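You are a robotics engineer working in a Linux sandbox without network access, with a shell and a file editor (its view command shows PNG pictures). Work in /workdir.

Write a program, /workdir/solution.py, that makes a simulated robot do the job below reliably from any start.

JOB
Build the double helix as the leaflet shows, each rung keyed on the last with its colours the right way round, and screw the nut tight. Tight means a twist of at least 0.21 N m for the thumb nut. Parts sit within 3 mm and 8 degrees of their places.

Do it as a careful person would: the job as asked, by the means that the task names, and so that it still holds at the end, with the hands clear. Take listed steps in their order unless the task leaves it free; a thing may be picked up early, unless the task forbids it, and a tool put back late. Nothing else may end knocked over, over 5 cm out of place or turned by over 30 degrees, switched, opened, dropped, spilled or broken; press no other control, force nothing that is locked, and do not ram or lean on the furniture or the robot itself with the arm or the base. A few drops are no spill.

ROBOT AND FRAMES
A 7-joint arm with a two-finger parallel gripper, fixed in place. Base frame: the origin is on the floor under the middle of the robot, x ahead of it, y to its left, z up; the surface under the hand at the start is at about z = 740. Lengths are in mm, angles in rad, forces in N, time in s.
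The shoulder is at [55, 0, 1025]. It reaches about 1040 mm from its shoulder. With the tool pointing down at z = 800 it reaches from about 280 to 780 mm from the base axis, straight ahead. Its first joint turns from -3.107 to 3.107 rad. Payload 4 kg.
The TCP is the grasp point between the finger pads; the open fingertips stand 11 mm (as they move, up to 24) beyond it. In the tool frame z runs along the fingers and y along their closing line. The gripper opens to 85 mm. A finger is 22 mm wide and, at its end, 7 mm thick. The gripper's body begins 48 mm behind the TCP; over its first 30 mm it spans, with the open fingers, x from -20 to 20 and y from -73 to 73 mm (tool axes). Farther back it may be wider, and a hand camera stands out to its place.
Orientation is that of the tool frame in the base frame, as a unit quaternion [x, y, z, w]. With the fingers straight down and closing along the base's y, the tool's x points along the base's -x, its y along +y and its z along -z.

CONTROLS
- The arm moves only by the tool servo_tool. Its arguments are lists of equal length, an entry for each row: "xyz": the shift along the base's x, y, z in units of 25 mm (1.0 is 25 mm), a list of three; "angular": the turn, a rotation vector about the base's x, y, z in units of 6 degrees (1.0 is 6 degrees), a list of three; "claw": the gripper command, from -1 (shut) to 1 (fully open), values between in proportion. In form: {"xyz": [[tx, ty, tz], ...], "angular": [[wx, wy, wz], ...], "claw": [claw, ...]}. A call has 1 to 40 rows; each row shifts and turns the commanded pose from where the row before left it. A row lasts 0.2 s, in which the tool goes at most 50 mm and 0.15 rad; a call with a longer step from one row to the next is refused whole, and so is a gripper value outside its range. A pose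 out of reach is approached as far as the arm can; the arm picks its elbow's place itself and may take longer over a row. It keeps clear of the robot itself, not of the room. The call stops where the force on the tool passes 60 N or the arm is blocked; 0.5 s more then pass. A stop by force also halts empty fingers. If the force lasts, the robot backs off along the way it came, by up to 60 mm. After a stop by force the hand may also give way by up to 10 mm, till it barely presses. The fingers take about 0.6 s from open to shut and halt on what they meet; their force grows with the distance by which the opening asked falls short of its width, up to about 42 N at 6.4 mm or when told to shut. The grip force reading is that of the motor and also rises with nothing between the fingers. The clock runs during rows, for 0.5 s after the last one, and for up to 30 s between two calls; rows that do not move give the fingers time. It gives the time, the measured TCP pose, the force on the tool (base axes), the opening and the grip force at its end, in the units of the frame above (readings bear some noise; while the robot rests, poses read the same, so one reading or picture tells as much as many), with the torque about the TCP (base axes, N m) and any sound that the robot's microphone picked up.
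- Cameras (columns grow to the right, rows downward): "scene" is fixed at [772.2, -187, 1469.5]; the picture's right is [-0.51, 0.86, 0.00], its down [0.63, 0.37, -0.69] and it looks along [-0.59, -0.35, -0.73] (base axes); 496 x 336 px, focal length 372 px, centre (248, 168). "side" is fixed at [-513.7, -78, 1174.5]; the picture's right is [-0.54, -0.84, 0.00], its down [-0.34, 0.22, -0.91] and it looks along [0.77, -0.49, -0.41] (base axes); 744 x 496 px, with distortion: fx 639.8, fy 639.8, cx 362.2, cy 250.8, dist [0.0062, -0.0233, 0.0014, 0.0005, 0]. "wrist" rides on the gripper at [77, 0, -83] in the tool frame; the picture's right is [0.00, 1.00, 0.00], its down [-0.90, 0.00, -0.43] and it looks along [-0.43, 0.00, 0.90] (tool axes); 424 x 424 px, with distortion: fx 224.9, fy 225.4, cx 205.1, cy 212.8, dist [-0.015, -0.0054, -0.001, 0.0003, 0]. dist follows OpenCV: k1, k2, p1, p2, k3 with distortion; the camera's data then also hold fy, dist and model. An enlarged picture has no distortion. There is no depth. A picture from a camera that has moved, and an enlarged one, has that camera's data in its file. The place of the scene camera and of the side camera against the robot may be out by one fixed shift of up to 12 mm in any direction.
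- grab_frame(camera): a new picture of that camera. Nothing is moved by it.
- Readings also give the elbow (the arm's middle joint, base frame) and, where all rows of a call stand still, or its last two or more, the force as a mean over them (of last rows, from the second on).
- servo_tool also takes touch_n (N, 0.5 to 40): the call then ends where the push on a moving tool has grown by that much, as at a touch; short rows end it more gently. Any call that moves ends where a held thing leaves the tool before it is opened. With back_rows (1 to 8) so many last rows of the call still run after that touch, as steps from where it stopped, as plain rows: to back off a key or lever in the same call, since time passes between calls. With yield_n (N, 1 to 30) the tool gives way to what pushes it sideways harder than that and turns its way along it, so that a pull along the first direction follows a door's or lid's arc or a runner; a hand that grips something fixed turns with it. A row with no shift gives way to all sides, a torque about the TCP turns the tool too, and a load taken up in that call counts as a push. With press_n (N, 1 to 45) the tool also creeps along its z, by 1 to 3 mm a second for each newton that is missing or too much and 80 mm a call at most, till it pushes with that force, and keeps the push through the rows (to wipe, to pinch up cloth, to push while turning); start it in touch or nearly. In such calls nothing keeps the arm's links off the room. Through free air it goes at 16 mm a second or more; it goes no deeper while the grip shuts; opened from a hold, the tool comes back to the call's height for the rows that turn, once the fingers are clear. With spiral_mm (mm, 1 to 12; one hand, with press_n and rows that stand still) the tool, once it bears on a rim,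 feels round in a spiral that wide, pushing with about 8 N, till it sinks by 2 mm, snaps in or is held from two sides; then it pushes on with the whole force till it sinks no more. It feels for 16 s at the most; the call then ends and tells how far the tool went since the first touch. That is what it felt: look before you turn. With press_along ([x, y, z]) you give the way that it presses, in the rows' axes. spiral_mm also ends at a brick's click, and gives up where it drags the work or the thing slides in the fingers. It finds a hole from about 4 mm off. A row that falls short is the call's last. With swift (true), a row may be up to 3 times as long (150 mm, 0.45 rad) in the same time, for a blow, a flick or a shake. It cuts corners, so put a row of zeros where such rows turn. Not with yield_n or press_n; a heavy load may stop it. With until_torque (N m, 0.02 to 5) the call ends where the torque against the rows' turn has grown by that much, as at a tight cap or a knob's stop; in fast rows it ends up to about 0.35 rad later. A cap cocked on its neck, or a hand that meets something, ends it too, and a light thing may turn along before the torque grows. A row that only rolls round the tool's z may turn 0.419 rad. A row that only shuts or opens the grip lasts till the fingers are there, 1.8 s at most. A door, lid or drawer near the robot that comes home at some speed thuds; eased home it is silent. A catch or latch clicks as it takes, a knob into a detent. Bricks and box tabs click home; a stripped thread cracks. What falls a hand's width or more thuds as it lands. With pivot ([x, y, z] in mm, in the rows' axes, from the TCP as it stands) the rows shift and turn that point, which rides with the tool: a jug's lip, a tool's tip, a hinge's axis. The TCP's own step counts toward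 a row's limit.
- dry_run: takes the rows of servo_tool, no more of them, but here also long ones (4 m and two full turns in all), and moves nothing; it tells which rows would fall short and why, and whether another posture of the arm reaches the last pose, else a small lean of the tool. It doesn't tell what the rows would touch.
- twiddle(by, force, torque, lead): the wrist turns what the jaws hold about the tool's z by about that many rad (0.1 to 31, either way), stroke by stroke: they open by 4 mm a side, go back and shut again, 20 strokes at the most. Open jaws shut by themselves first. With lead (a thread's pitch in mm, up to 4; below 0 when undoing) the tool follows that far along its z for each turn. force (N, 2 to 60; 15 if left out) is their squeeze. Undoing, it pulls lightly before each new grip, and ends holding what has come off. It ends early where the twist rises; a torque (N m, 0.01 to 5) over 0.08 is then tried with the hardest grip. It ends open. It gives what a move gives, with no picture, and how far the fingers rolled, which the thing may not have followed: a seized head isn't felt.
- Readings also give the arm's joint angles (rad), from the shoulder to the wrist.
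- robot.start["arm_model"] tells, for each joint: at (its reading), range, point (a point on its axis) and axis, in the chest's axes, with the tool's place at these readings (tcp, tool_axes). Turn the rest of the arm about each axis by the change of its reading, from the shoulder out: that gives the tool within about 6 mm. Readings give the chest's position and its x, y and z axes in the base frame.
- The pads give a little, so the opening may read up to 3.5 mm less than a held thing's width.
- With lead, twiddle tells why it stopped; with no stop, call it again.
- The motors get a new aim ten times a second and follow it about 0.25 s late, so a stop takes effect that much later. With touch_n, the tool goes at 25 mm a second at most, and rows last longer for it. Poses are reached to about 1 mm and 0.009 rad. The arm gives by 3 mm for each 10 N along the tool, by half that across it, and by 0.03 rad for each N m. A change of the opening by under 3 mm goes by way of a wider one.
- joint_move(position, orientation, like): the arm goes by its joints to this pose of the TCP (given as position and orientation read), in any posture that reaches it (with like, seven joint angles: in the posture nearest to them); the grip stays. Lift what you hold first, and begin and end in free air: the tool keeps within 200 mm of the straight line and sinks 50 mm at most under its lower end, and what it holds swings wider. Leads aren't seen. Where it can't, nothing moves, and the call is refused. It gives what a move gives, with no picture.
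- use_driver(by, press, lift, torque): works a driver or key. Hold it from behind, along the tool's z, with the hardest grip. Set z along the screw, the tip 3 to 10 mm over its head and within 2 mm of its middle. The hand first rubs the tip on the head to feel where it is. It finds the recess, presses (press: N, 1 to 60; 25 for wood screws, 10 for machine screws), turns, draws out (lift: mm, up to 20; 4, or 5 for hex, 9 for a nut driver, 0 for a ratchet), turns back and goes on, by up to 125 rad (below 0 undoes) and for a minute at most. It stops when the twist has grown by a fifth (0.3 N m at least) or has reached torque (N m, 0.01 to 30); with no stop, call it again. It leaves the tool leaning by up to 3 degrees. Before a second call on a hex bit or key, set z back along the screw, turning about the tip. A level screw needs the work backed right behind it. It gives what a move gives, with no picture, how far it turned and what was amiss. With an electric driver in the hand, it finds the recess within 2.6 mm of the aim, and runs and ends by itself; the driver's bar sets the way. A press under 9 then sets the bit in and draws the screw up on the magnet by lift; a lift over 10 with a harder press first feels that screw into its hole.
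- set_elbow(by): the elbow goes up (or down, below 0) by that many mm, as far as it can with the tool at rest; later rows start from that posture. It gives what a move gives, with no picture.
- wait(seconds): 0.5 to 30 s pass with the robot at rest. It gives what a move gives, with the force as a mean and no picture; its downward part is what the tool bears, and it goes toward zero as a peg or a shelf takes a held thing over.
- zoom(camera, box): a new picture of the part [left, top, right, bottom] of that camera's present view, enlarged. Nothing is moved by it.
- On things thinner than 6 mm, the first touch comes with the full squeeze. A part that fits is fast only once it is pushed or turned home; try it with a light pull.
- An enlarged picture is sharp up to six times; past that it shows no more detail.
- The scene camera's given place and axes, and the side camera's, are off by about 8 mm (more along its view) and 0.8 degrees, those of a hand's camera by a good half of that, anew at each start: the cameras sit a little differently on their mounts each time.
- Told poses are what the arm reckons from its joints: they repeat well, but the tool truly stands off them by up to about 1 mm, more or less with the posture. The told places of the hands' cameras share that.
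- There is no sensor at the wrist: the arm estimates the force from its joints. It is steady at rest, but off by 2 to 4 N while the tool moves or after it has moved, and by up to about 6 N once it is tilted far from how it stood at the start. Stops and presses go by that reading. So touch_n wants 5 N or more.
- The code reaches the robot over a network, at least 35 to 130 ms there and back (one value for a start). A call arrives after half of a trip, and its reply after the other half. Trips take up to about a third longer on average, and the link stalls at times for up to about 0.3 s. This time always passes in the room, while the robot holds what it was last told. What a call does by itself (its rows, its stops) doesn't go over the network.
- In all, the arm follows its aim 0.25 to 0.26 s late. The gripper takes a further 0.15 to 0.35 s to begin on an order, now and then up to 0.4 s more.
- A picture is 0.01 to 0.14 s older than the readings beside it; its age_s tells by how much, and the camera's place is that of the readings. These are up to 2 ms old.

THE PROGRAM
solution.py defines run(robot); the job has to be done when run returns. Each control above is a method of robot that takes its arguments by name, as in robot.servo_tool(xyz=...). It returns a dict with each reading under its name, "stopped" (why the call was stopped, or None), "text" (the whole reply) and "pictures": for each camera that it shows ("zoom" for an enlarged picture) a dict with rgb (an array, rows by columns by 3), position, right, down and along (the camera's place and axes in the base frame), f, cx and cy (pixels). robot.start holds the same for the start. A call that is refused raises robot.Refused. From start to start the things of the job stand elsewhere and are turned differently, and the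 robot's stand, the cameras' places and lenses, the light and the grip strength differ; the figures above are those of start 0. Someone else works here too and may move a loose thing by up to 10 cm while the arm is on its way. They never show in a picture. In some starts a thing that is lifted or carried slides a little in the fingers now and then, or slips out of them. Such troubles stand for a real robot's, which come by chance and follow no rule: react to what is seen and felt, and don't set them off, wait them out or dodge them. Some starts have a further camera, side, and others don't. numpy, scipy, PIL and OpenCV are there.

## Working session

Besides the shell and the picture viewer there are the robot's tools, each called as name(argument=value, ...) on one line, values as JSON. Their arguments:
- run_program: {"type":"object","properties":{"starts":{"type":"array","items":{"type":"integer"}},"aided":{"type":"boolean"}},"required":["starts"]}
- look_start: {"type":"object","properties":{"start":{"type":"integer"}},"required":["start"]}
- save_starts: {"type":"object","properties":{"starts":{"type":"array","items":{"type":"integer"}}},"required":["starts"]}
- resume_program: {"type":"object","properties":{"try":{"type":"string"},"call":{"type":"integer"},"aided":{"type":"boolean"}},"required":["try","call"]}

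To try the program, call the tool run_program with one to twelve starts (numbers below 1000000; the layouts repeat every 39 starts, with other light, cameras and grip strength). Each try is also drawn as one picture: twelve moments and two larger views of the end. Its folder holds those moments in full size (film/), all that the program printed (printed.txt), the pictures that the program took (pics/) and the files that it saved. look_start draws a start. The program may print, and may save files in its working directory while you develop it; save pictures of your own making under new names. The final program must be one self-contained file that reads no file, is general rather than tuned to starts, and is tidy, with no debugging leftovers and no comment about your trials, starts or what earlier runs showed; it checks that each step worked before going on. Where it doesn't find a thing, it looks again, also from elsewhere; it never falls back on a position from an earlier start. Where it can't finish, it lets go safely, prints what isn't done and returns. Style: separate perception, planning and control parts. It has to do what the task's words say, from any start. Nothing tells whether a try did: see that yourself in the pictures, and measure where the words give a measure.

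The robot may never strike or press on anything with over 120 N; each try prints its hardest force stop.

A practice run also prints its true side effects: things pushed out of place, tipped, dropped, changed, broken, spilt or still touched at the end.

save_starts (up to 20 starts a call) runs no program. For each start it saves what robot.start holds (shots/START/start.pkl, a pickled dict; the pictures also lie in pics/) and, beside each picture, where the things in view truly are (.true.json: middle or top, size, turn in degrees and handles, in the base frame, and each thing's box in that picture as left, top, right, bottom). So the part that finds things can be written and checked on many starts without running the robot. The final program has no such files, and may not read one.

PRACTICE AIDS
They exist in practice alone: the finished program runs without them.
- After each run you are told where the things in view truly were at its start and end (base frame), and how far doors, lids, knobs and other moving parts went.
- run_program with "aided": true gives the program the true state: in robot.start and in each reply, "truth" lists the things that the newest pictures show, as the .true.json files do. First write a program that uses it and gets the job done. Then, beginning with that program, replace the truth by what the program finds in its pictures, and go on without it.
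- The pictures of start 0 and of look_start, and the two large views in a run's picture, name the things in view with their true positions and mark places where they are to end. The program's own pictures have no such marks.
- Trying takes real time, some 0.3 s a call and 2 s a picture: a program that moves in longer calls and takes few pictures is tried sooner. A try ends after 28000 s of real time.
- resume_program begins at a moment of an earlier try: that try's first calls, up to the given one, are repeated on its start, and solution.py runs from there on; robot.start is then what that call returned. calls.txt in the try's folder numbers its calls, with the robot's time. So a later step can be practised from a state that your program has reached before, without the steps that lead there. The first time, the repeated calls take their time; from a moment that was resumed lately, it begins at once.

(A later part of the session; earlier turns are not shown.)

run_program(starts=[0,2,3,7,10,11,12,4])

```text
start 0: the program ran to its end; ended at 878 s after 550 calls; force stops 0; side effects: none; picture: runs/045_start0/film.png
truly, at the start (base frame, mm): helix stand middle [178.0, -559.0, 847.0], turned -75.0 degrees; red and yellow rung middle [282.0, -351.0, 752.0], turned 82.0 degrees; green and blue rung middle [-152.0, -507.0, 752.0], turned -149.0 degrees; red and yellow rung middle [23.0, -546.0, 753.0], turned -89.0 degrees; green and blue rung middle [550.0, -512.0, 753.0], turned -75.0 degrees; green and blue rung middle [176.0, -363.0, 753.0], turned -20.0 degrees; red and yellow rung middle [311.0, -576.0, 753.0], turned 95.0 degrees; green and blue rung middle [18.0, -367.0, 753.0], turned 120.0 degrees; red and yellow rung middle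 [-46.0, -586.0, 753.0], turned -98.0 degrees; red and yellow rung middle [402.0, -553.0, 753.0], turned -86.0 degrees; green and blue rung middle [417.0, -370.0, 753.0], turned -81.0 degrees; thumb nut middle [375.0, -681.0, 749.0], turned 58.0 degrees; helix leaflet middle [68.0, -816.0, 873.0], turned 166.0 degrees
truly, at the end (base frame, mm): helix stand middle [178.0, -560.0, 847.0], turned -75.0 degrees; red and yellow rung middle [178.0, -560.0, 778.0], turned -75.0 degrees; green and blue rung middle [-152.0, -507.0, 752.0], turned -149.0 degrees; red and yellow rung middle [23.0, -546.0, 753.0], turned -89.0 degrees; green and blue rung middle [550.0, -512.0, 753.0], turned -75.0 degrees; green and blue rung middle [176.0, -363.0, 753.0], turned -20.0 degrees; red and yellow rung middle [178.0, -560.0, 812.0], turned 178.0 degrees; green and blue rung middle [178.0, -560.0, 795.0], turned -38.0 degrees; red and yellow rung middle [-46.0, -586.0, 753.0], turned -98.0 degrees; red and yellow rung middle [402.0, -553.0, 753.0], turned -86.0 degrees; green and blue rung middle [364.0, -409.0, 752.0], turned 65.0 degrees; thumb nut middle [375.0, -681.0, 749.0], turned 58.0 degrees; short thermometer middle [735.0, -607.0, 848.0], turned 180.0 degrees

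start 2: the program ran to its end; ended at 836 s after 569 calls; force stops 0; side effects: none; picture: runs/045_start2/film.png
truly, at the start (base frame, mm): helix stand middle [184.0, -646.0, 847.0], turned 4.0 degrees; red and yellow rung middle [209.0, -478.0, 753.0], turned -109.0 degrees; green and blue rung middle [-133.0, -615.0, 753.0], turned 58.0 degrees; red and yellow rung middle [37.0, -647.0, 753.0], turned -104.0 degrees; green and blue rung middle [477.0, -543.0, 752.0], turned -102.0 degrees; green and blue rung middle [59.0, -500.0, 753.0], turned -103.0 degrees; red and yellow rung middle [307.0, -634.0, 753.0], turned 81.0 degrees; green and blue rung middle [-67.0, -471.0, 753.0], turned 101.0 degrees; red and yellow rung middle [-40.0, -650.0, 753.0], turned -93.0 degrees; red and yellow rung middle [387.0, -654.0, 753.0], turned -84.0 degrees; green and blue rung middle [319.0, -474.0, 753.0], turned -76.0 degrees; thumb nut middle [469.0, -712.0, 749.0], turned 24.0 degrees
truly, at the end (base frame, mm): helix stand middle [184.0, -646.0, 847.0], turned 4.0 degrees; red and yellow rung middle [209.0, -478.0, 753.0], turned -109.0 degrees; green and blue rung middle [-146.0, -595.0, 752.0], turned -77.0 degrees; red and yellow rung middle [184.0, -646.0, 812.0], turned -103.0 degrees; green and blue rung middle [477.0, -543.0, 752.0], turned -102.0 degrees; green and blue rung middle [184.0, -647.0, 795.0], turned 40.0 degrees; red and yellow rung middle [23.0, -554.0, 752.0], turned -56.0 degrees; green and blue rung middle [-67.0, -471.0, 753.0], turned 101.0 degrees; red and yellow rung middle [185.0, -646.0, 778.0], turned 4.0 degrees; red and yellow rung middle [387.0, -654.0, 753.0], turned -84.0 degrees; green and blue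 rung middle [319.0, -474.0, 753.0], turned -76.0 degrees; thumb nut middle [469.0, -712.0, 749.0], turned 24.0 degrees; helix leaflet middle [106.0, -861.0, 873.0], turned -175.0 degrees
Setback the fingers did not close on the yellow and red rung

start 3: the program ran to its end; ended at 1064 s after 681 calls; force stops 0; side effects: none; picture: runs/045_start3/film.png
truly, at the start (base frame, mm): helix stand middle [122.0, -459.0, 847.0], turned -97.0 degrees; red and yellow rung middle [258.0, -404.0, 753.0], turned -76.0 degrees; green and blue rung middle [-201.0, -480.0, 752.0], turned 167.0 degrees; red and yellow rung middle [49.0, -670.0, 753.0], turned -82.0 degrees; green and blue rung middle [415.0, -447.0, 753.0], turned 101.0 degrees; green and blue rung middle [-21.0, -444.0, 753.0], turned -84.0 degrees; red and yellow rung middle [153.0, -669.0, 753.0], turned 119.0 degrees; green and blue rung middle [-91.0, -424.0, 753.0], turned 86.0 degrees; red and yellow rung middle [-80.0, -641.0, 753.0], turned -118.0 degrees; red and yellow rung middle [331.0, -651.0, 753.0], turned -70.0 degrees; green and blue rung middle [331.0, -497.0, 753.0], turned -89.0 degrees; thumb nut middle [453.0, -573.0, 749.0], turned 29.0 degrees
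truly, at the end (base frame, mm): helix stand middle [122.0, -459.0, 847.0], turned -97.0 degrees; red and yellow rung middle [258.0, -404.0, 753.0], turned -76.0 degrees; green and blue rung middle [-201.0, -480.0, 752.0], turned 167.0 degrees; red and yellow rung middle [122.0, -459.0, 812.0], turned 154.0 degrees; green and blue rung middle [415.0, -447.0, 753.0], turned 101.0 degrees; green and blue rung middle [191.0, -602.0, 752.0], turned -146.0 degrees; red and yellow rung middle [122.0, -459.0, 778.0], turned -97.0 degrees; green and blue rung middle [-91.0, -424.0, 753.0], turned 86.0 degrees; red and yellow rung middle [-80.0, -641.0, 753.0], turned -118.0 degrees; red and yellow rung middle [331.0, -651.0, 753.0], turned -70.0 degrees; green and blue rung middle [122.0, -459.0, 795.0], turned -62.0 degrees; thumb nut middle [453.0, -573.0, 749.0], turned 29.0 degrees; helix leaflet middle [182.0, -874.0, 873.0], turned 172.0 degrees
Setback the fingers have closed: the green and blue rung is out of them
Setback the green and blue rung is not as it was seen
Setback the yellow and red rung is not seen in the fingers
Setback the fingers have closed: the yellow and red rung is out of them

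start 7: the program ran to its end; ended at 930 s after 590 calls; force stops 0; side effects: none; picture: runs/045_start7/film.png
truly, at the start (base frame, mm): helix stand middle [168.0, -537.0, 847.0], turned -170.0 degrees; red and yellow rung middle [312.0, -459.0, 753.0], turned -93.0 degrees; green and blue rung middle [-163.0, -547.0, 753.0], turned 89.0 degrees; red and yellow rung middle [40.0, -602.0, 753.0], turned -100.0 degrees; green and blue rung middle [519.0, -477.0, 753.0], turned 119.0 degrees; green and blue rung middle [40.0, -441.0, 753.0], turned -94.0 degrees; red and yellow rung middle [302.0, -601.0, 753.0], turned 83.0 degrees; green and blue rung middle [-70.0, -410.0, 753.0], turned 64.0 degrees; red and yellow rung middle [-38.0, -721.0, 753.0], turned -88.0 degrees; red and yellow rung middle [376.0, -594.0, 753.0], turned -95.0 degrees; green and blue rung middle [388.0, -409.0, 753.0], turned -78.0 degrees; thumb nut middle [556.0, -591.0, 749.0], turned 103.0 degrees; helix leaflet middle [284.0, -801.0, 873.0], turned 173.0 degrees
truly, at the end (base frame, mm): helix stand middle [168.0, -537.0, 847.0], turned -170.0 degrees; red and yellow rung middle [427.0, -430.0, 752.0], turned 133.0 degrees; green and blue rung middle [-163.0, -547.0, 753.0], turned 89.0 degrees; red and yellow rung middle [168.0, -537.0, 778.0], turned -170.0 degrees; green and blue rung middle [278.0, -503.0, 755.0], turned -68.0 degrees; green and blue rung middle [168.0, -537.0, 795.0], turned -134.0 degrees; red and yellow rung middle [168.0, -537.0, 812.0], turned 82.0 degrees; green and blue rung middle [-70.0, -410.0, 753.0], turned 64.0 degrees; red and yellow rung middle [-38.0, -721.0, 753.0], turned -88.0 degrees; red and yellow rung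 middle [376.0, -594.0, 753.0], turned -95.0 degrees; green and blue rung middle [-84.0, -594.0, 752.0], turned 141.0 degrees; thumb nut middle [556.0, -591.0, 749.0], turned 103.0 degrees; helix leaflet middle [284.0, -801.0, 873.0], turned 173.0 degrees
Setback the red and yellow rung is not seen in the fingers
Setback the fingers have closed: the red and yellow rung is out of them
Setback the fingers have closed: the red and yellow rung is out of them

start 10: the program ran to its end; ended at 856 s after 558 calls; force stops 0; side effects: none; picture: runs/045_start10/film.png
truly, at the start (base frame, mm): helix stand middle [501.0, -393.0, 847.0], turned -37.0 degrees; red and yellow rung middle [475.0, -190.0, 752.0], turned -49.0 degrees; green and blue rung middle [314.0, -651.0, 752.0], turned 144.0 degrees; red and yellow rung middle [419.0, -491.0, 753.0], turned -56.0 degrees; green and blue rung middle [657.0, -116.0, 753.0], turned 174.0 degrees; green and blue rung middle [320.0, -334.0, 753.0], turned -76.0 degrees; red and yellow rung middle [582.0, -290.0, 753.0], turned 122.0 degrees; green and blue rung middle [214.0, -461.0, 753.0], turned 124.0 degrees; red and yellow rung middle [404.0, -628.0, 753.0], turned -38.0 degrees; red and yellow rung middle [720.0, -276.0, 753.0], turned -27.0 degrees; green and blue rung middle [522.0, -131.0, 753.0], turned -55.0 degrees; thumb nut middle [794.0, -208.0, 749.0], turned -138.0 degrees
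truly, at the end (base frame, mm): helix stand middle [501.0, -393.0, 847.0], turned -37.0 degrees; red and yellow rung middle [378.0, -271.0, 752.0], turned 95.0 degrees; green and blue rung middle [268.0, -567.0, 752.0], turned 152.0 degrees; red and yellow rung middle [502.0, -394.0, 778.0], turned -37.0 degrees; green and blue rung middle [657.0, -115.0, 753.0], turned 173.0 degrees; green and blue rung middle [320.0, -334.0, 753.0], turned -76.0 degrees; red and yellow rung middle [502.0, -393.0, 812.0], turned -141.0 degrees; green and blue rung middle [502.0, -393.0, 795.0], turned 1.0 degrees; red and yellow rung middle [404.0, -628.0, 753.0], turned -38.0 degrees; red and yellow rung middle [720.0, -276.0, 753.0], turned -27.0 degrees; green and blue rung middle [522.0, -131.0, 753.0], turned -55.0 degrees; thumb nut middle [794.0, -208.0, 749.0], turned -138.0 degrees; helix leaflet middle [764.0, -524.0, 873.0], turned -144.0 degrees
Setback the fingers have closed: the blue and green rung is out of them
Setback the fingers have closed: the green and blue rung is out of them

start 11: the program ran to its end; ended at 805 s after 520 calls; force stops 0; side effects: hx rung is still touched; picture: runs/045_start11/film.png
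truly, at the start (base frame, mm): helix stand middle [133.0, -528.0, 847.0], turned -82.0 degrees; red and yellow rung middle [260.0, -540.0, 753.0], turned -91.0 degrees; green and blue rung middle [-186.0, -631.0, 753.0], turned 82.0 degrees; red and yellow rung middle [41.0, -716.0, 752.0], turned -164.0 degrees; green and blue rung middle [433.0, -581.0, 753.0], turned 94.0 degrees; green and blue rung middle [-7.0, -535.0, 753.0], turned -71.0 degrees; red and yellow rung middle [258.0, -684.0, 753.0], turned 90.0 degrees; green and blue rung middle [-116.0, -548.0, 753.0], turned 91.0 degrees; red and yellow rung middle [-95.0, -690.0, 753.0], turned -86.0 degrees; red and yellow rung middle [334.0, -765.0, 753.0], turned -94.0 degrees; green and blue rung middle [349.0, -506.0, 753.0], turned -107.0 degrees; thumb nut middle [473.0, -691.0, 749.0], turned 108.0 degrees
truly, at the end (base frame, mm): helix stand middle [133.0, -528.0, 847.0], turned -82.0 degrees; red and yellow rung middle [132.0, -528.0, 778.0], turned -82.0 degrees; green and blue rung middle [-186.0, -631.0, 753.0], turned 82.0 degrees; red and yellow rung middle [41.0, -716.0, 752.0], turned -164.0 degrees; green and blue rung middle [376.0, -538.0, 753.0], turned 150.0 degrees; green and blue rung middle [-7.0, -535.0, 753.0], turned -71.0 degrees; red and yellow rung middle [27.0, -257.0, 1115.0], turned 158.0 degrees; green and blue rung middle [-116.0, -548.0, 753.0], turned 91.0 degrees; red and yellow rung middle [133.0, -529.0, 812.0], turned 169.0 degrees; red and yellow rung middle [334.0, -765.0, 753.0], turned -94.0 degrees; green and blue rung middle [132.0, -529.0, 795.0], turned -46.0 degrees; thumb nut middle [473.0, -691.0, 749.0], turned 108.0 degrees
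Setback the hand met something on its way
Setback the hand did not get where it was sent

start 12: the program ran to its end; ended at 838 s after 532 calls; force stops 0; side effects: none; picture: runs/045_start12/film.png
truly, at the start (base frame, mm): helix stand middle [181.0, -592.0, 847.0], turned 101.0 degrees; red and yellow rung middle [258.0, -414.0, 753.0], turned -117.0 degrees; green and blue rung middle [-116.0, -464.0, 752.0], turned 79.0 degrees; red and yellow rung middle [44.0, -574.0, 753.0], turned -82.0 degrees; green and blue rung middle [458.0, -426.0, 753.0], turned 87.0 degrees; green and blue rung middle [58.0, -433.0, 752.0], turned -175.0 degrees; red and yellow rung middle [307.0, -607.0, 753.0], turned 87.0 degrees; green and blue rung middle [-44.0, -445.0, 753.0], turned 91.0 degrees; red and yellow rung middle [-44.0, -644.0, 753.0], turned -88.0 degrees; red and yellow rung middle [399.0, -581.0, 753.0], turned -91.0 degrees; green and blue rung middle [362.0, -397.0, 753.0], turned -91.0 degrees; thumb nut middle [462.0, -584.0, 749.0], turned -179.0 degrees
truly, at the end (base frame, mm): helix stand middle [181.0, -592.0, 847.0], turned 101.0 degrees; red and yellow rung middle [258.0, -414.0, 753.0], turned -117.0 degrees; green and blue rung middle [-116.0, -464.0, 752.0], turned 79.0 degrees; red and yellow rung middle [44.0, -574.0, 753.0], turned -82.0 degrees; green and blue rung middle [458.0, -426.0, 753.0], turned 87.0 degrees; green and blue rung middle [182.0, -592.0, 795.0], turned 137.0 degrees; red and yellow rung middle [181.0, -593.0, 778.0], turned 101.0 degrees; green and blue rung middle [-44.0, -445.0, 753.0], turned 91.0 degrees; red and yellow rung middle [-44.0, -644.0, 753.0], turned -88.0 degrees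; red and yellow rung middle [181.0, -592.0, 812.0], turned -7.0 degrees; green and blue rung middle [370.0, -410.0, 752.0], turned 125.0 degrees; thumb nut middle [462.0, -584.0, 749.0], turned -179.0 degrees; short thermometer middle [735.0, -657.0, 848.0], turned 180.0 degrees

start 4: the program ran to its end; ended at 839 s after 540 calls; force stops 0; side effects: none; picture: runs/045_start4/film.png
truly, at the start (base frame, mm): helix stand middle [554.0, -394.0, 847.0], turned -39.0 degrees; red and yellow rung middle [529.0, -177.0, 753.0], turned -43.0 degrees; green and blue rung middle [239.0, -538.0, 752.0], turned -38.0 degrees; red and yellow rung middle [433.0, -464.0, 753.0], turned -47.0 degrees; green and blue rung middle [677.0, -35.0, 753.0], turned 115.0 degrees; green and blue rung middle [372.0, -334.0, 753.0], turned -10.0 degrees; red and yellow rung middle [660.0, -321.0, 753.0], turned 133.0 degrees; green and blue rung middle [246.0, -404.0, 753.0], turned 145.0 degrees; red and yellow rung middle [368.0, -508.0, 753.0], turned -33.0 degrees; red and yellow rung middle [712.0, -215.0, 753.0], turned -26.0 degrees; green and blue rung middle [574.0, -118.0, 753.0], turned -45.0 degrees; thumb nut middle [770.0, -85.0, 749.0], turned 115.0 degrees
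truly, at the end (base frame, mm): helix stand middle [554.0, -394.0, 847.0], turned -39.0 degrees; red and yellow rung middle [610.0, -166.0, 752.0], turned 11.0 degrees; green and blue rung middle [236.0, -519.0, 752.0], turned -60.0 degrees; red and yellow rung middle [433.0, -464.0, 753.0], turned -47.0 degrees; green and blue rung middle [677.0, -35.0, 753.0], turned 115.0 degrees; green and blue rung middle [372.0, -334.0, 753.0], turned -10.0 degrees; red and yellow rung middle [554.0, -394.0, 812.0], turned -147.0 degrees; green and blue rung middle [554.0, -394.0, 795.0], turned -3.0 degrees; red and yellow rung middle [507.0, -218.0, 752.0], turned -29.0 degrees; red and yellow rung middle [554.0, -394.0, 778.0], turned -39.0 degrees; green and blue rung middle [577.0, -114.0, 753.0], turned -39.0 degrees; thumb nut middle [770.0, -85.0, 749.0], turned 115.0 degrees; helix leaflet middle [825.0, -477.0, 873.0], turned -149.0 degrees
Setback the fingers have closed: the red and yellow rung is out of them
```

```bash
cd /workdir && cp final_v1.py solution.py; for d in runs/045_start*; do echo "== $d"; grep -a "CYCLE\|Setback\|!!\|leant" $d/trace.txt | grep -av "!!.*push on\|!!.*touch" | sed -E 's/^.*(CYCLE|Setback)/\1/' | cut -c1-150; done; grep -a -A40 "met something" runs/045_start11/trace.txt | cut -c1-330 | head -5;  grep -a -B8 "met something" runs/045_start11/trace.txt | cut -c1-400; tail -12 runs/045_start11/trace.txt | cut -c1-400
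```

```text
== runs/045_start0
CYCLE green to side from 0 let go 62 com 16.9 to 86 moved 9 <-20.5 0.2 37.9|-0.2 19.9 0.0> 
CYCLE green to back from 86 let go 150 com 16.4 to 156 moved 4 <-24.4 12.9 32.7|88.5 16.8 -2.7> 
CYCLE green low from 156 let go 117 com 19.4 to 156 moved 18 <28.2 0.3 10.1|-0.2 -0.2 -179.7> 
CYCLE green low from 156 let go 117 com 19.4 to 156 moved 7 <-28.2 0.1 8.3|-0.2 0.2 -0.3> 
CYCLE green low from 156 let go 124 com 17.6 to 156 moved 21 <-28.8 -0.2 18.7|-0.3 19.8 -0.3> 
CYCLE green low from 156 let go 118 com 17.9 to 156 moved 26 <-21.8 0.8 34.6|-0.9 48.9 -1.3> 
CYCLE green high from 156 let go 106 com 36.2 to 156 moved 17 <28.2 -0.1 19.4|0.1 20.0 -179.8> 
CYCLE green mid from 156 let go 108 com 22.2 to 156 moved 4 <-19.6 -3.0 35.9|3.8 49.0 5.9> 
CYCLE green low from 156 let go 118 com 18.3 to 157 moved 24 <-28.0 -0.1 17.7|-0.2 19.6 -0.2> 
CYCLE green low from 157 let go 111 com 22.3 to 156 moved 11 <23.4 0.0 29.6|-0.1 40.1 179.7> 
== runs/045_start10
!! t155 <331.6 -465.3 928.9|-0.3 19.3 -106.1> e[-0.5 -1.2 -0.9] F[-0.4, -1.8, 1.6] o0.0 j[-1.4  0.9 -0.6  1.   0.2  1.6 -0.9] stopped in row 9: the he
Setback the fingers have closed: the blue and green rung is out of them
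CYCLE green to side from 0 let go 64 com 17.3 to 87 moved 11 <-21.7 -0.2 38.0|-0.2 20.1 0.4> 
CYCLE green to back from 87 let go 132 com 21.9 to 87 moved 19 <-25.9 10.6 32.2|89.4 15.8 -0.2> 
CYCLE green to back from 87 let go 133 com 20.4 to 87 moved 17 <-25.6 10.8 31.5|88.5 15.8 -0.6> 
CYCLE green to back from 87 let go 132 com 20.4 to 87 moved 16 <-24.8 12.0 32.4|88.2 16.7 -2.0> 
!! t522 <286.4 -534.8 835.8|-37.8 1.2 -74.2> e[ 0.   0.7 -0.3] F[-0.6, 0.8, 0.5] o0.0 j[-0.5  1.3  1.2  1.1 -0.4  1.4 -0. ] stopped in row 8: the held
Setback the fingers have closed: the green and blue rung is out of them
CYCLE green to back from 87 let go 150 com 18.0 to 156 moved 4 <26.1 -10.6 31.3|88.9 15.7 180.0> 
CYCLE green mid from 156 let go 116 com 19.5 to 156 moved 20 <27.9 0.6 8.9|0.2 0.0 -179.7> 
CYCLE red to side from 0 let go 62 com 16.6 to 87 moved 8 <-21.4 -0.1 38.2|0.6 20.0 -0.1> 
CYCLE red to back from 87 let go 132 com 20.7 to 156 moved 6 <-24.9 11.1 31.7|88.8 16.1 -1.3> 
CYCLE red low from 156 let go 119 com 18.3 to 156 moved 25 <27.9 -0.0 18.6|-0.0 19.6 179.7> 
== runs/045_start11
CYCLE green to side from 0 let go 43 com 16.6 to 0 moved 11 <-20.9 0.1 38.8|-0.5 20.0 -0.4> 
CYCLE red to side from 0 let go 62 com 17.1 to 87 moved 12 <-21.1 -0.0 38.5|-0.4 20.1 0.4> 
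CYCLE red to back from 87 let go 132 com 21.4 to 86 moved 18 <-26.3 8.1 31.8|-87.5 15.2 2.9> 
CYCLE red to back from 86 let go 131 com 20.5 to 156 moved 9 <-26.8 10.6 31.7|89.0 15.9 0.2> 
CYCLE red low from 156 let go 134 com 23.8 to 156 moved 10 <-29.0 1.1 20.2|-1.4 18.7 -1.7> 
CYCLE red low from 156 let go 137 com 17.2 to 156 moved 2 <-26.5 -0.3 6.7|-0.3 0.0 0.1> 
CYCLE red high from 156 let go 135 com 38.4 to 156 moved 22 <27.8 0.1 5.9|0.4 0.2 -180.0> 
CYCLE red low from 156 let go 118 com 18.3 to 156 moved 24 <-21.1 0.2 34.6|0.1 49.1 -0.1> 
?? short t788 <48.0 -93.8 1073.4|-42.0 -31.3 -178.5> e[0. 0. 0.] F[-11.4, -18.0, -4.0] o16.9 j[-1.3  0.2 -0.1  2.   0.2  1.9 -2.2]  ["out of reach, ap
Setback the hand met something on its way
Setback the hand did not get where it was sent
== runs/045_start12
CYCLE green to side from 0 let go 63 com 16.7 to 86 moved 13 <-21.3 0.0 38.8|-0.1 19.8 -0.4> 
CYCLE green to back from 86 let go 133 com 20.4 to 86 moved 16 <26.4 -10.8 30.8|88.7 15.6 179.9> 
CYCLE green to back from 86 let go 153 com 16.4 to 156 moved 11 <-25.2 9.6 33.1|89.1 15.7 0.9> 
CYCLE green mid from 156 let go 133 com 21.0 to 156 moved 18 <-28.2 0.1 21.1|-0.1 20.2 -0.5> 
CYCLE green low from 156 let go 117 com 19.0 to 156 moved 22 <28.0 0.1 8.5|0.2 -0.0 179.8> 
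CYCLE green low from 156 let go 123 com 17.8 to 156 moved 22 <28.9 0.1 18.6|-0.3 20.2 179.8> 
CYCLE green low from 156 let go 137 com 18.7 to 156 moved 19 <-28.6 -0.2 7.9|-0.1 0.0 -0.4> 
CYCLE green high from 156 let go 106 com 36.4 to 156 moved 26 <-27.7 1.2 21.9|-1.3 19.9 -1.6> 
CYCLE green high from 156 let go 106 com 36.3 to 156 moved 33 <28.8 0.4 22.0|0.0 20.1 -179.9> 
CYCLE green low from 156 let go 118 com 20.0 to 156 moved 9 <28.7 0.0 7.8|-0.8 -0.1 179.9> 
== runs/045_start2
Setback the fingers did not close on the yellow and red rung
CYCLE green to side from 0 let go 62 com 17.5 to 86 moved 8 <-20.5 0.2 38.0|-0.3 19.7 0.3> 
CYCLE green to back from 86 let go 150 com 16.4 to 156 moved 3 <-25.8 10.2 32.4|89.6 15.7 0.2> 
CYCLE green mid from 156 let go 115 com 19.9 to 156 moved 21 <-28.1 0.9 19.4|0.1 19.0 -0.5> 
CYCLE green low from 156 let go 117 com 19.0 to 156 moved 24 <28.0 0.3 8.1|0.1 -0.2 -179.8> 
CYCLE green mid from 156 let go 118 com 18.9 to 156 moved 20 <-27.4 -0.0 7.0|0.2 -0.4 0.2> 
CYCLE green high from 156 let go 106 com 37.0 to 156 moved 34 <27.5 -0.1 18.5|0.1 19.9 179.8> 
CYCLE red to side from 0 let go 62 com 17.2 to 87 moved 10 <-21.4 -0.2 38.2|0.0 19.7 0.3> 
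CYCLE red to back from 87 let go 151 com 16.3 to 156 moved 2 <-25.7 10.3 31.8|88.9 15.9 0.3> 
CYCLE red mid from 156 let go 116 com 19.7 to 156 moved 22 <-28.7 0.3 22.0|0.1 19.9 0.1> 
CYCLE red low from 156 let go 117 com 19.2 to 156 moved 24 <28.0 0.1 7.2|-0.3 -0.2 -179.9> 
== runs/045_start3
!! t127 <26.4 -485.2 890.4|0.0 19.7 -77.4> e[-111.5    2.7 -136.5] F[-0.9, -0.5, 0.0] o0.0 j[-1.7  0.8 -0.3  1.2  0.3  1.5  0.1] stopped in row 1: the
Setback the fingers have closed: the green and blue rung is out of them
Setback the green and blue rung is not as it was seen
Setback the yellow and red rung is not seen in the fingers
!! t268 <44.8 -636.4 798.8|-0.1 20.2 98.5> e[ 11.5 -54.5 -24.8] F[-0.3, 1.1, 1.1] o0.0 j[-1.4  0.8  0.3  1.5 -0.6  0.5 -2.4] stopped in row 1: the hel
Setback the fingers have closed: the yellow and red rung is out of them
CYCLE green to back from 86 let go 152 com 17.8 to 156 moved 5 <-26.0 8.0 30.8|-87.4 15.1 3.2> 
CYCLE green low from 156 let go 116 com 19.0 to 156 moved 26 <28.5 0.4 7.6|0.3 -0.2 -179.7> 
CYCLE green low from 156 let go 117 com 19.2 to 156 moved 26 <-27.0 0.0 7.6|0.0 -0.2 -0.3> 
CYCLE green low from 156 let go 115 com 20.1 to 156 moved 21 <-28.5 1.1 23.1|-1.3 19.1 -1.5> 
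CYCLE green mid from 156 let go 107 com 24.3 to 156 moved 25 <-23.1 1.1 30.2|-1.0 41.0 -1.7> 
CYCLE green low from 156 let go 115 com 20.5 to 156 moved 21 <27.1 -0.1 21.5|-0.2 19.9 179.9> 
CYCLE green low from 156 let go 117 com 20.2 to 156 moved 20 <-20.9 0.3 32.8|-0.7 48.9 -0.6> 
CYCLE green mid from 156 let go 82 com 38.7 to 156 moved 41 <17.8 0.2 37.9|0.4 56.9 -178.5> 
CYCLE green high from 156 let go 80 com 38.6 to 156 moved 46 <14.3 -0.0 44.2|-0.8 53.4 179.6> 
CYCLE green low from 156 let go 117 com 18.6 to 156 moved 26 <-21.0 0.0 32.2|0.9 49.0 0.2> 
== runs/045_start4
CYCLE red to side from 0 let go 63 com 17.1 to 86 moved 9 <-21.0 0.1 37.7|-0.3 19.9 0.0> 
CYCLE red to back from 86 let go 150 com 17.0 to 156 moved 6 <-25.0 10.6 31.3|89.0 15.8 0.0> 
Setback the fingers have closed: the red and yellow rung is out of them
CYCLE green to side from 0 let go 62 com 17.0 to 87 moved 9 <-20.5 -0.2 38.4|0.2 19.6 0.5> 
CYCLE green to back from 87 let go 152 com 18.6 to 156 moved 8 <-25.7 10.3 32.3|89.1 16.0 0.3> 
CYCLE green low from 156 let go 117 com 19.3 to 156 moved 20 <28.0 0.1 8.3|-0.2 -0.0 179.9> 
CYCLE green mid from 156 let go 116 com 19.3 to 156 moved 20 <-28.3 1.0 20.7|-1.6 19.7 -1.1> 
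CYCLE red to side from 0 let go 63 com 17.5 to 87 moved 9 <-21.6 -0.2 38.4|-0.2 19.9 0.1> 
CYCLE red to back from 87 let go 150 com 16.9 to 156 moved 5 <-24.4 11.9 32.6|88.4 16.7 -1.8> 
CYCLE red low from 156 let go 115 com 21.5 to 156 moved 21 <28.1 0.5 9.4|-0.1 1.8 -179.8> 
== runs/045_start7
Setback the red and yellow rung is not seen in the fingers
!! t199 <306.5 -567.5 800.5|0.2 20.2 83.2> e[ 54.4  41.3 -89.2] F[0.9, 0.4, 0.5] o0.0 j[-1.3  0.9 -0.3  1.5  0.8  0.7  1.9] stopped in row 1: the held
Setback the fingers have closed: the red and yellow rung is out of them
CYCLE green to side from 0 let go 62 com 16.9 to 0 moved 42 <-21.5 0.0 38.5|-0.1 20.0 -0.3> 
CYCLE green to side from 0 let go 63 com 17.0 to 86 moved 12 <-21.2 0.1 38.7|-0.3 19.9 -0.1> 
CYCLE green to back from 86 let go 132 com 21.0 to 156 moved 8 <26.1 -10.1 31.8|88.7 16.1 179.7> 
CYCLE green low from 156 let go 138 com 18.0 to 179 moved 9 <27.5 0.4 8.0|-1.4 -0.2 -179.7> 
CYCLE green low from 179 let go 138 com 17.6 to 156 moved 4 <-27.5 -0.5 6.1|0.5 0.2 0.5> 
CYCLE green high from 156 let go 126 com 37.2 to 156 moved 37 <-27.5 0.3 17.3|-0.4 18.7 -0.2> 
CYCLE red to side from 0 let go 63 com 16.7 to 87 moved 10 <-20.9 -0.3 38.5|-0.3 20.1 0.2> 
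!! t765 <373.3 -418.2 777.1|-63.1 0.2 101.9> e[-0.  -0.5  2.5] F[1.3, -1.4, 3.0] o0.0 j[-1.1  1.2  0.5  1.7 -1.6  1.6 -1.9] stopped in row 9: the held
Setback the fingers have closed: the red and yellow rung is out of them
CYCLE green to side from 0 let go 62 com 17.1 to 87 moved 10 <-21.6 -0.0 38.9|-0.5 19.9 0.2> 
CYCLE green to back from 87 let go 133 com 20.4 to 86 moved 14 <-25.9 9.3 33.8|89.7 16.0 1.4> 
Setback the hand met something on its way
?? short t796 <55.7 -281.1 1131.1|-44.2 -32.2 -172.2> e[0. 0. 0.] F[-0.6, 0.2, 1.9] o14.0 j[-0.6  0.8  1.4  1.4  0.1  2.1 -1.1]  ['out of reach, approached as far as the arm can: row 4 (row 4: joint 6 at its end (1 is at the shoulder); short by 14.0 mm and 0.07 rad)'] <153.7 -655.4 984.0|-61.9 -12.0 79.8> None
travel False t797 <55.5 -281.0 1131.1|-44.3 -32.0 -172.2> e[0. 0. 0.] F[-0.3, 0.1, 1.8] o14.0 j[-0.6  0.8  1.4  1.4  0.1  2.1 -1.1]   [666.85 1.48 0.48 -2.79]
unwound t798 <55.5 -280.9 1131.3|-44.2 -32.2 -172.2> e[0. 0. 0.] F[-0.9, -0.8, 1.9] o14.0 j[-0.6  0.9  1.5  1.4  0.   2.1 -1. ]  
?? short t800 <55.9 -281.8 1131.6|-44.2 -32.1 -172.3> e[0. 0. 0.] F[-0.6, -0.8, 2.4] o14.0 j[-0.6  0.8  1.4  1.4  0.1  2.1 -1.1]  ['out of reach, approached as far as the arm can: row 1 (row 1: joint 6 at its end (1 is at the shoulder); short by 14.0 mm and 0.087 rad)'] <153.7 -655.4 984.0|-61.9 -12.0 79.8> None
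travel True t759 <200.6 -693.2 1035.7|0.1 -20.0 -78.6> e[0. 0. 0.] F[1.3, 0.2, 1.5] o85.3 j[-1.3  0.8  0.2  0.8 -0.1  1.2  0.1]   [672.89 1.20 0.93 0.00]
#184 from_all_round all round red 0.84 <202.3 -675.0 762.5|-23.3 7.0 -147.3> 155.62
CYCLE red low from 156 let go 118 com 18.3 to 156 moved 24 <-21.1 0.2 34.6|0.1 49.1 -0.1> 
travel True t767 <272.8 -636.3 803.9|-32.0 -42.8 -119.0> e[0. 0. 0.] F[-1.0, 0.4, 1.7] o28.3 j[-0.8  1.5  0.7  0.4  0.2  1.6 -1.4]   [721.25 1.69 0.65 -1.51]
#185 neighbours #186 measure measure fallen red 0.86 <202.5 -674.5 763.2|-22.9 7.3 -147.3>
shut t772 <235.4 -654.9 772.0|-30.7 -43.3 -120.4> e[-0.2  0.1  0.5] F[0.4, 1.1, 2.1] o14.0 j[-0.8  1.5  0.7  0.5  0.2  1.5 -1.4]  
#187 held held 0.84 53.16 <18.0 0.4 35.9|-0.1 56.8 179.4>
?? short t788 <48.0 -93.8 1073.4|-42.0 -31.3 -178.5> e[0. 0. 0.] F[-11.4, -18.0, -4.0] o16.9 j[-1.3  0.2 -0.1  2.   0.2  1.9 -2.2]  ["out of reach, approached as far as the arm can: row 35 (row 35: the arm would meet the robot's body; short by 11.0 mm and 0.035 rad)", 'the upper arm leant on something, up to 18 N'] <213.7 -655.4 981.0|-61.9 -12.0 79.8> None
Setback the hand met something on its way
#187 held held 0.84 53.16 <18.0 0.4 35.9|-0.1 56.8 179.4>
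?? short t788 <48.0 -93.8 1073.4|-42.0 -31.3 -178.5> e[0. 0. 0.] F[-11.4, -18.0, -4.0] o16.9 j[-1.3  0.2 -0.1  2.   0.2  1.9 -2.2]  ["out of reach, approached as far as the arm can: row 35 (row 35: the arm would meet the robot's body; short by 11.0 mm and 0.035 rad)", 'the upper arm leant on something, up to 18 N'] <213.7 -655.4 981.0|-61.9 -12.0 79.8> None
Setback the hand met something on its way
?? short t796 <55.7 -281.1 1131.1|-44.2 -32.2 -172.2> e[0. 0. 0.] F[-0.6, 0.2, 1.9] o14.0 j[-0.6  0.8  1.4  1.4  0.1  2.1 -1.1]  ['out of reach, approached as far as the arm can: row 4 (row 4: joint 6 at its end (1 is at the shoulder); short by 14.0 mm and 0.07 rad)'] <153.7 -655.4 984.0|-61.9 -12.0 79.8> None
travel False t797 <55.5 -281.0 1131.1|-44.3 -32.0 -172.2> e[0. 0. 0.] F[-0.3, 0.1, 1.8] o14.0 j[-0.6  0.8  1.4  1.4  0.1  2.1 -1.1]   [666.85 1.48 0.48 -2.79]
unwound t798 <55.5 -280.9 1131.3|-44.2 -32.2 -172.2> e[0. 0. 0.] F[-0.9, -0.8, 1.9] o14.0 j[-0.6  0.9  1.5  1.4  0.   2.1 -1. ]  
?? short t800 <55.9 -281.8 1131.6|-44.2 -32.1 -172.3> e[0. 0. 0.] F[-0.6, -0.8, 2.4] o14.0 j[-0.6  0.8  1.4  1.4  0.1  2.1 -1.1]  ['out of reach, approached as far as the arm can: row 1 (row 1: joint 6 at its end (1 is at the shoulder); short by 14.0 mm and 0.087 rad)'] <153.7 -655.4 984.0|-61.9 -12.0 79.8> None
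travel False t801 <56.0 -281.8 1131.6|-44.2 -32.1 -172.3> e[0. 0. 0.] F[-0.8, -0.6, 2.3] o14.0 j[-0.6  0.8  1.4  1.4  0.1  2.1 -1.1]   [666.85 1.48 0.48 -2.79]
unwound t803 <55.7 -281.7 1131.8|-44.2 -32.1 -172.3> e[0. 0. 0.] F[-0.3, -0.8, 1.1] o14.0 j[-0.6  0.9  1.5  1.4  0.   2.1 -1. ]  
?? short t804 <56.3 -282.8 1132.4|-43.6 -32.5 -172.0> e[0. 0. 0.] F[0.1, -0.7, 2.2] o14.0 j[-0.6  0.8  1.4  1.4  0.1  2.  -1.1]  ['out of reach, approached as far as the arm can: row 1 (row 1: joint 6 at its end (1 is at the shoulder); short by 14.0 mm and 0.087 rad)'] <153.7 -655.4 984.0|-61.9 -12.0 79.8> None
travel False t805 <56.3 -282.8 1132.3|-43.8 -32.4 -172.0> e[0. 0. 0.] F[0.4, -1.2, 2.3] o14.0 j[-0.6  0.8  1.4  1.4  0.1  2.  -1.1]   [666.85 1.48 0.48 -2.79]
Setback the hand did not get where it was sent
```

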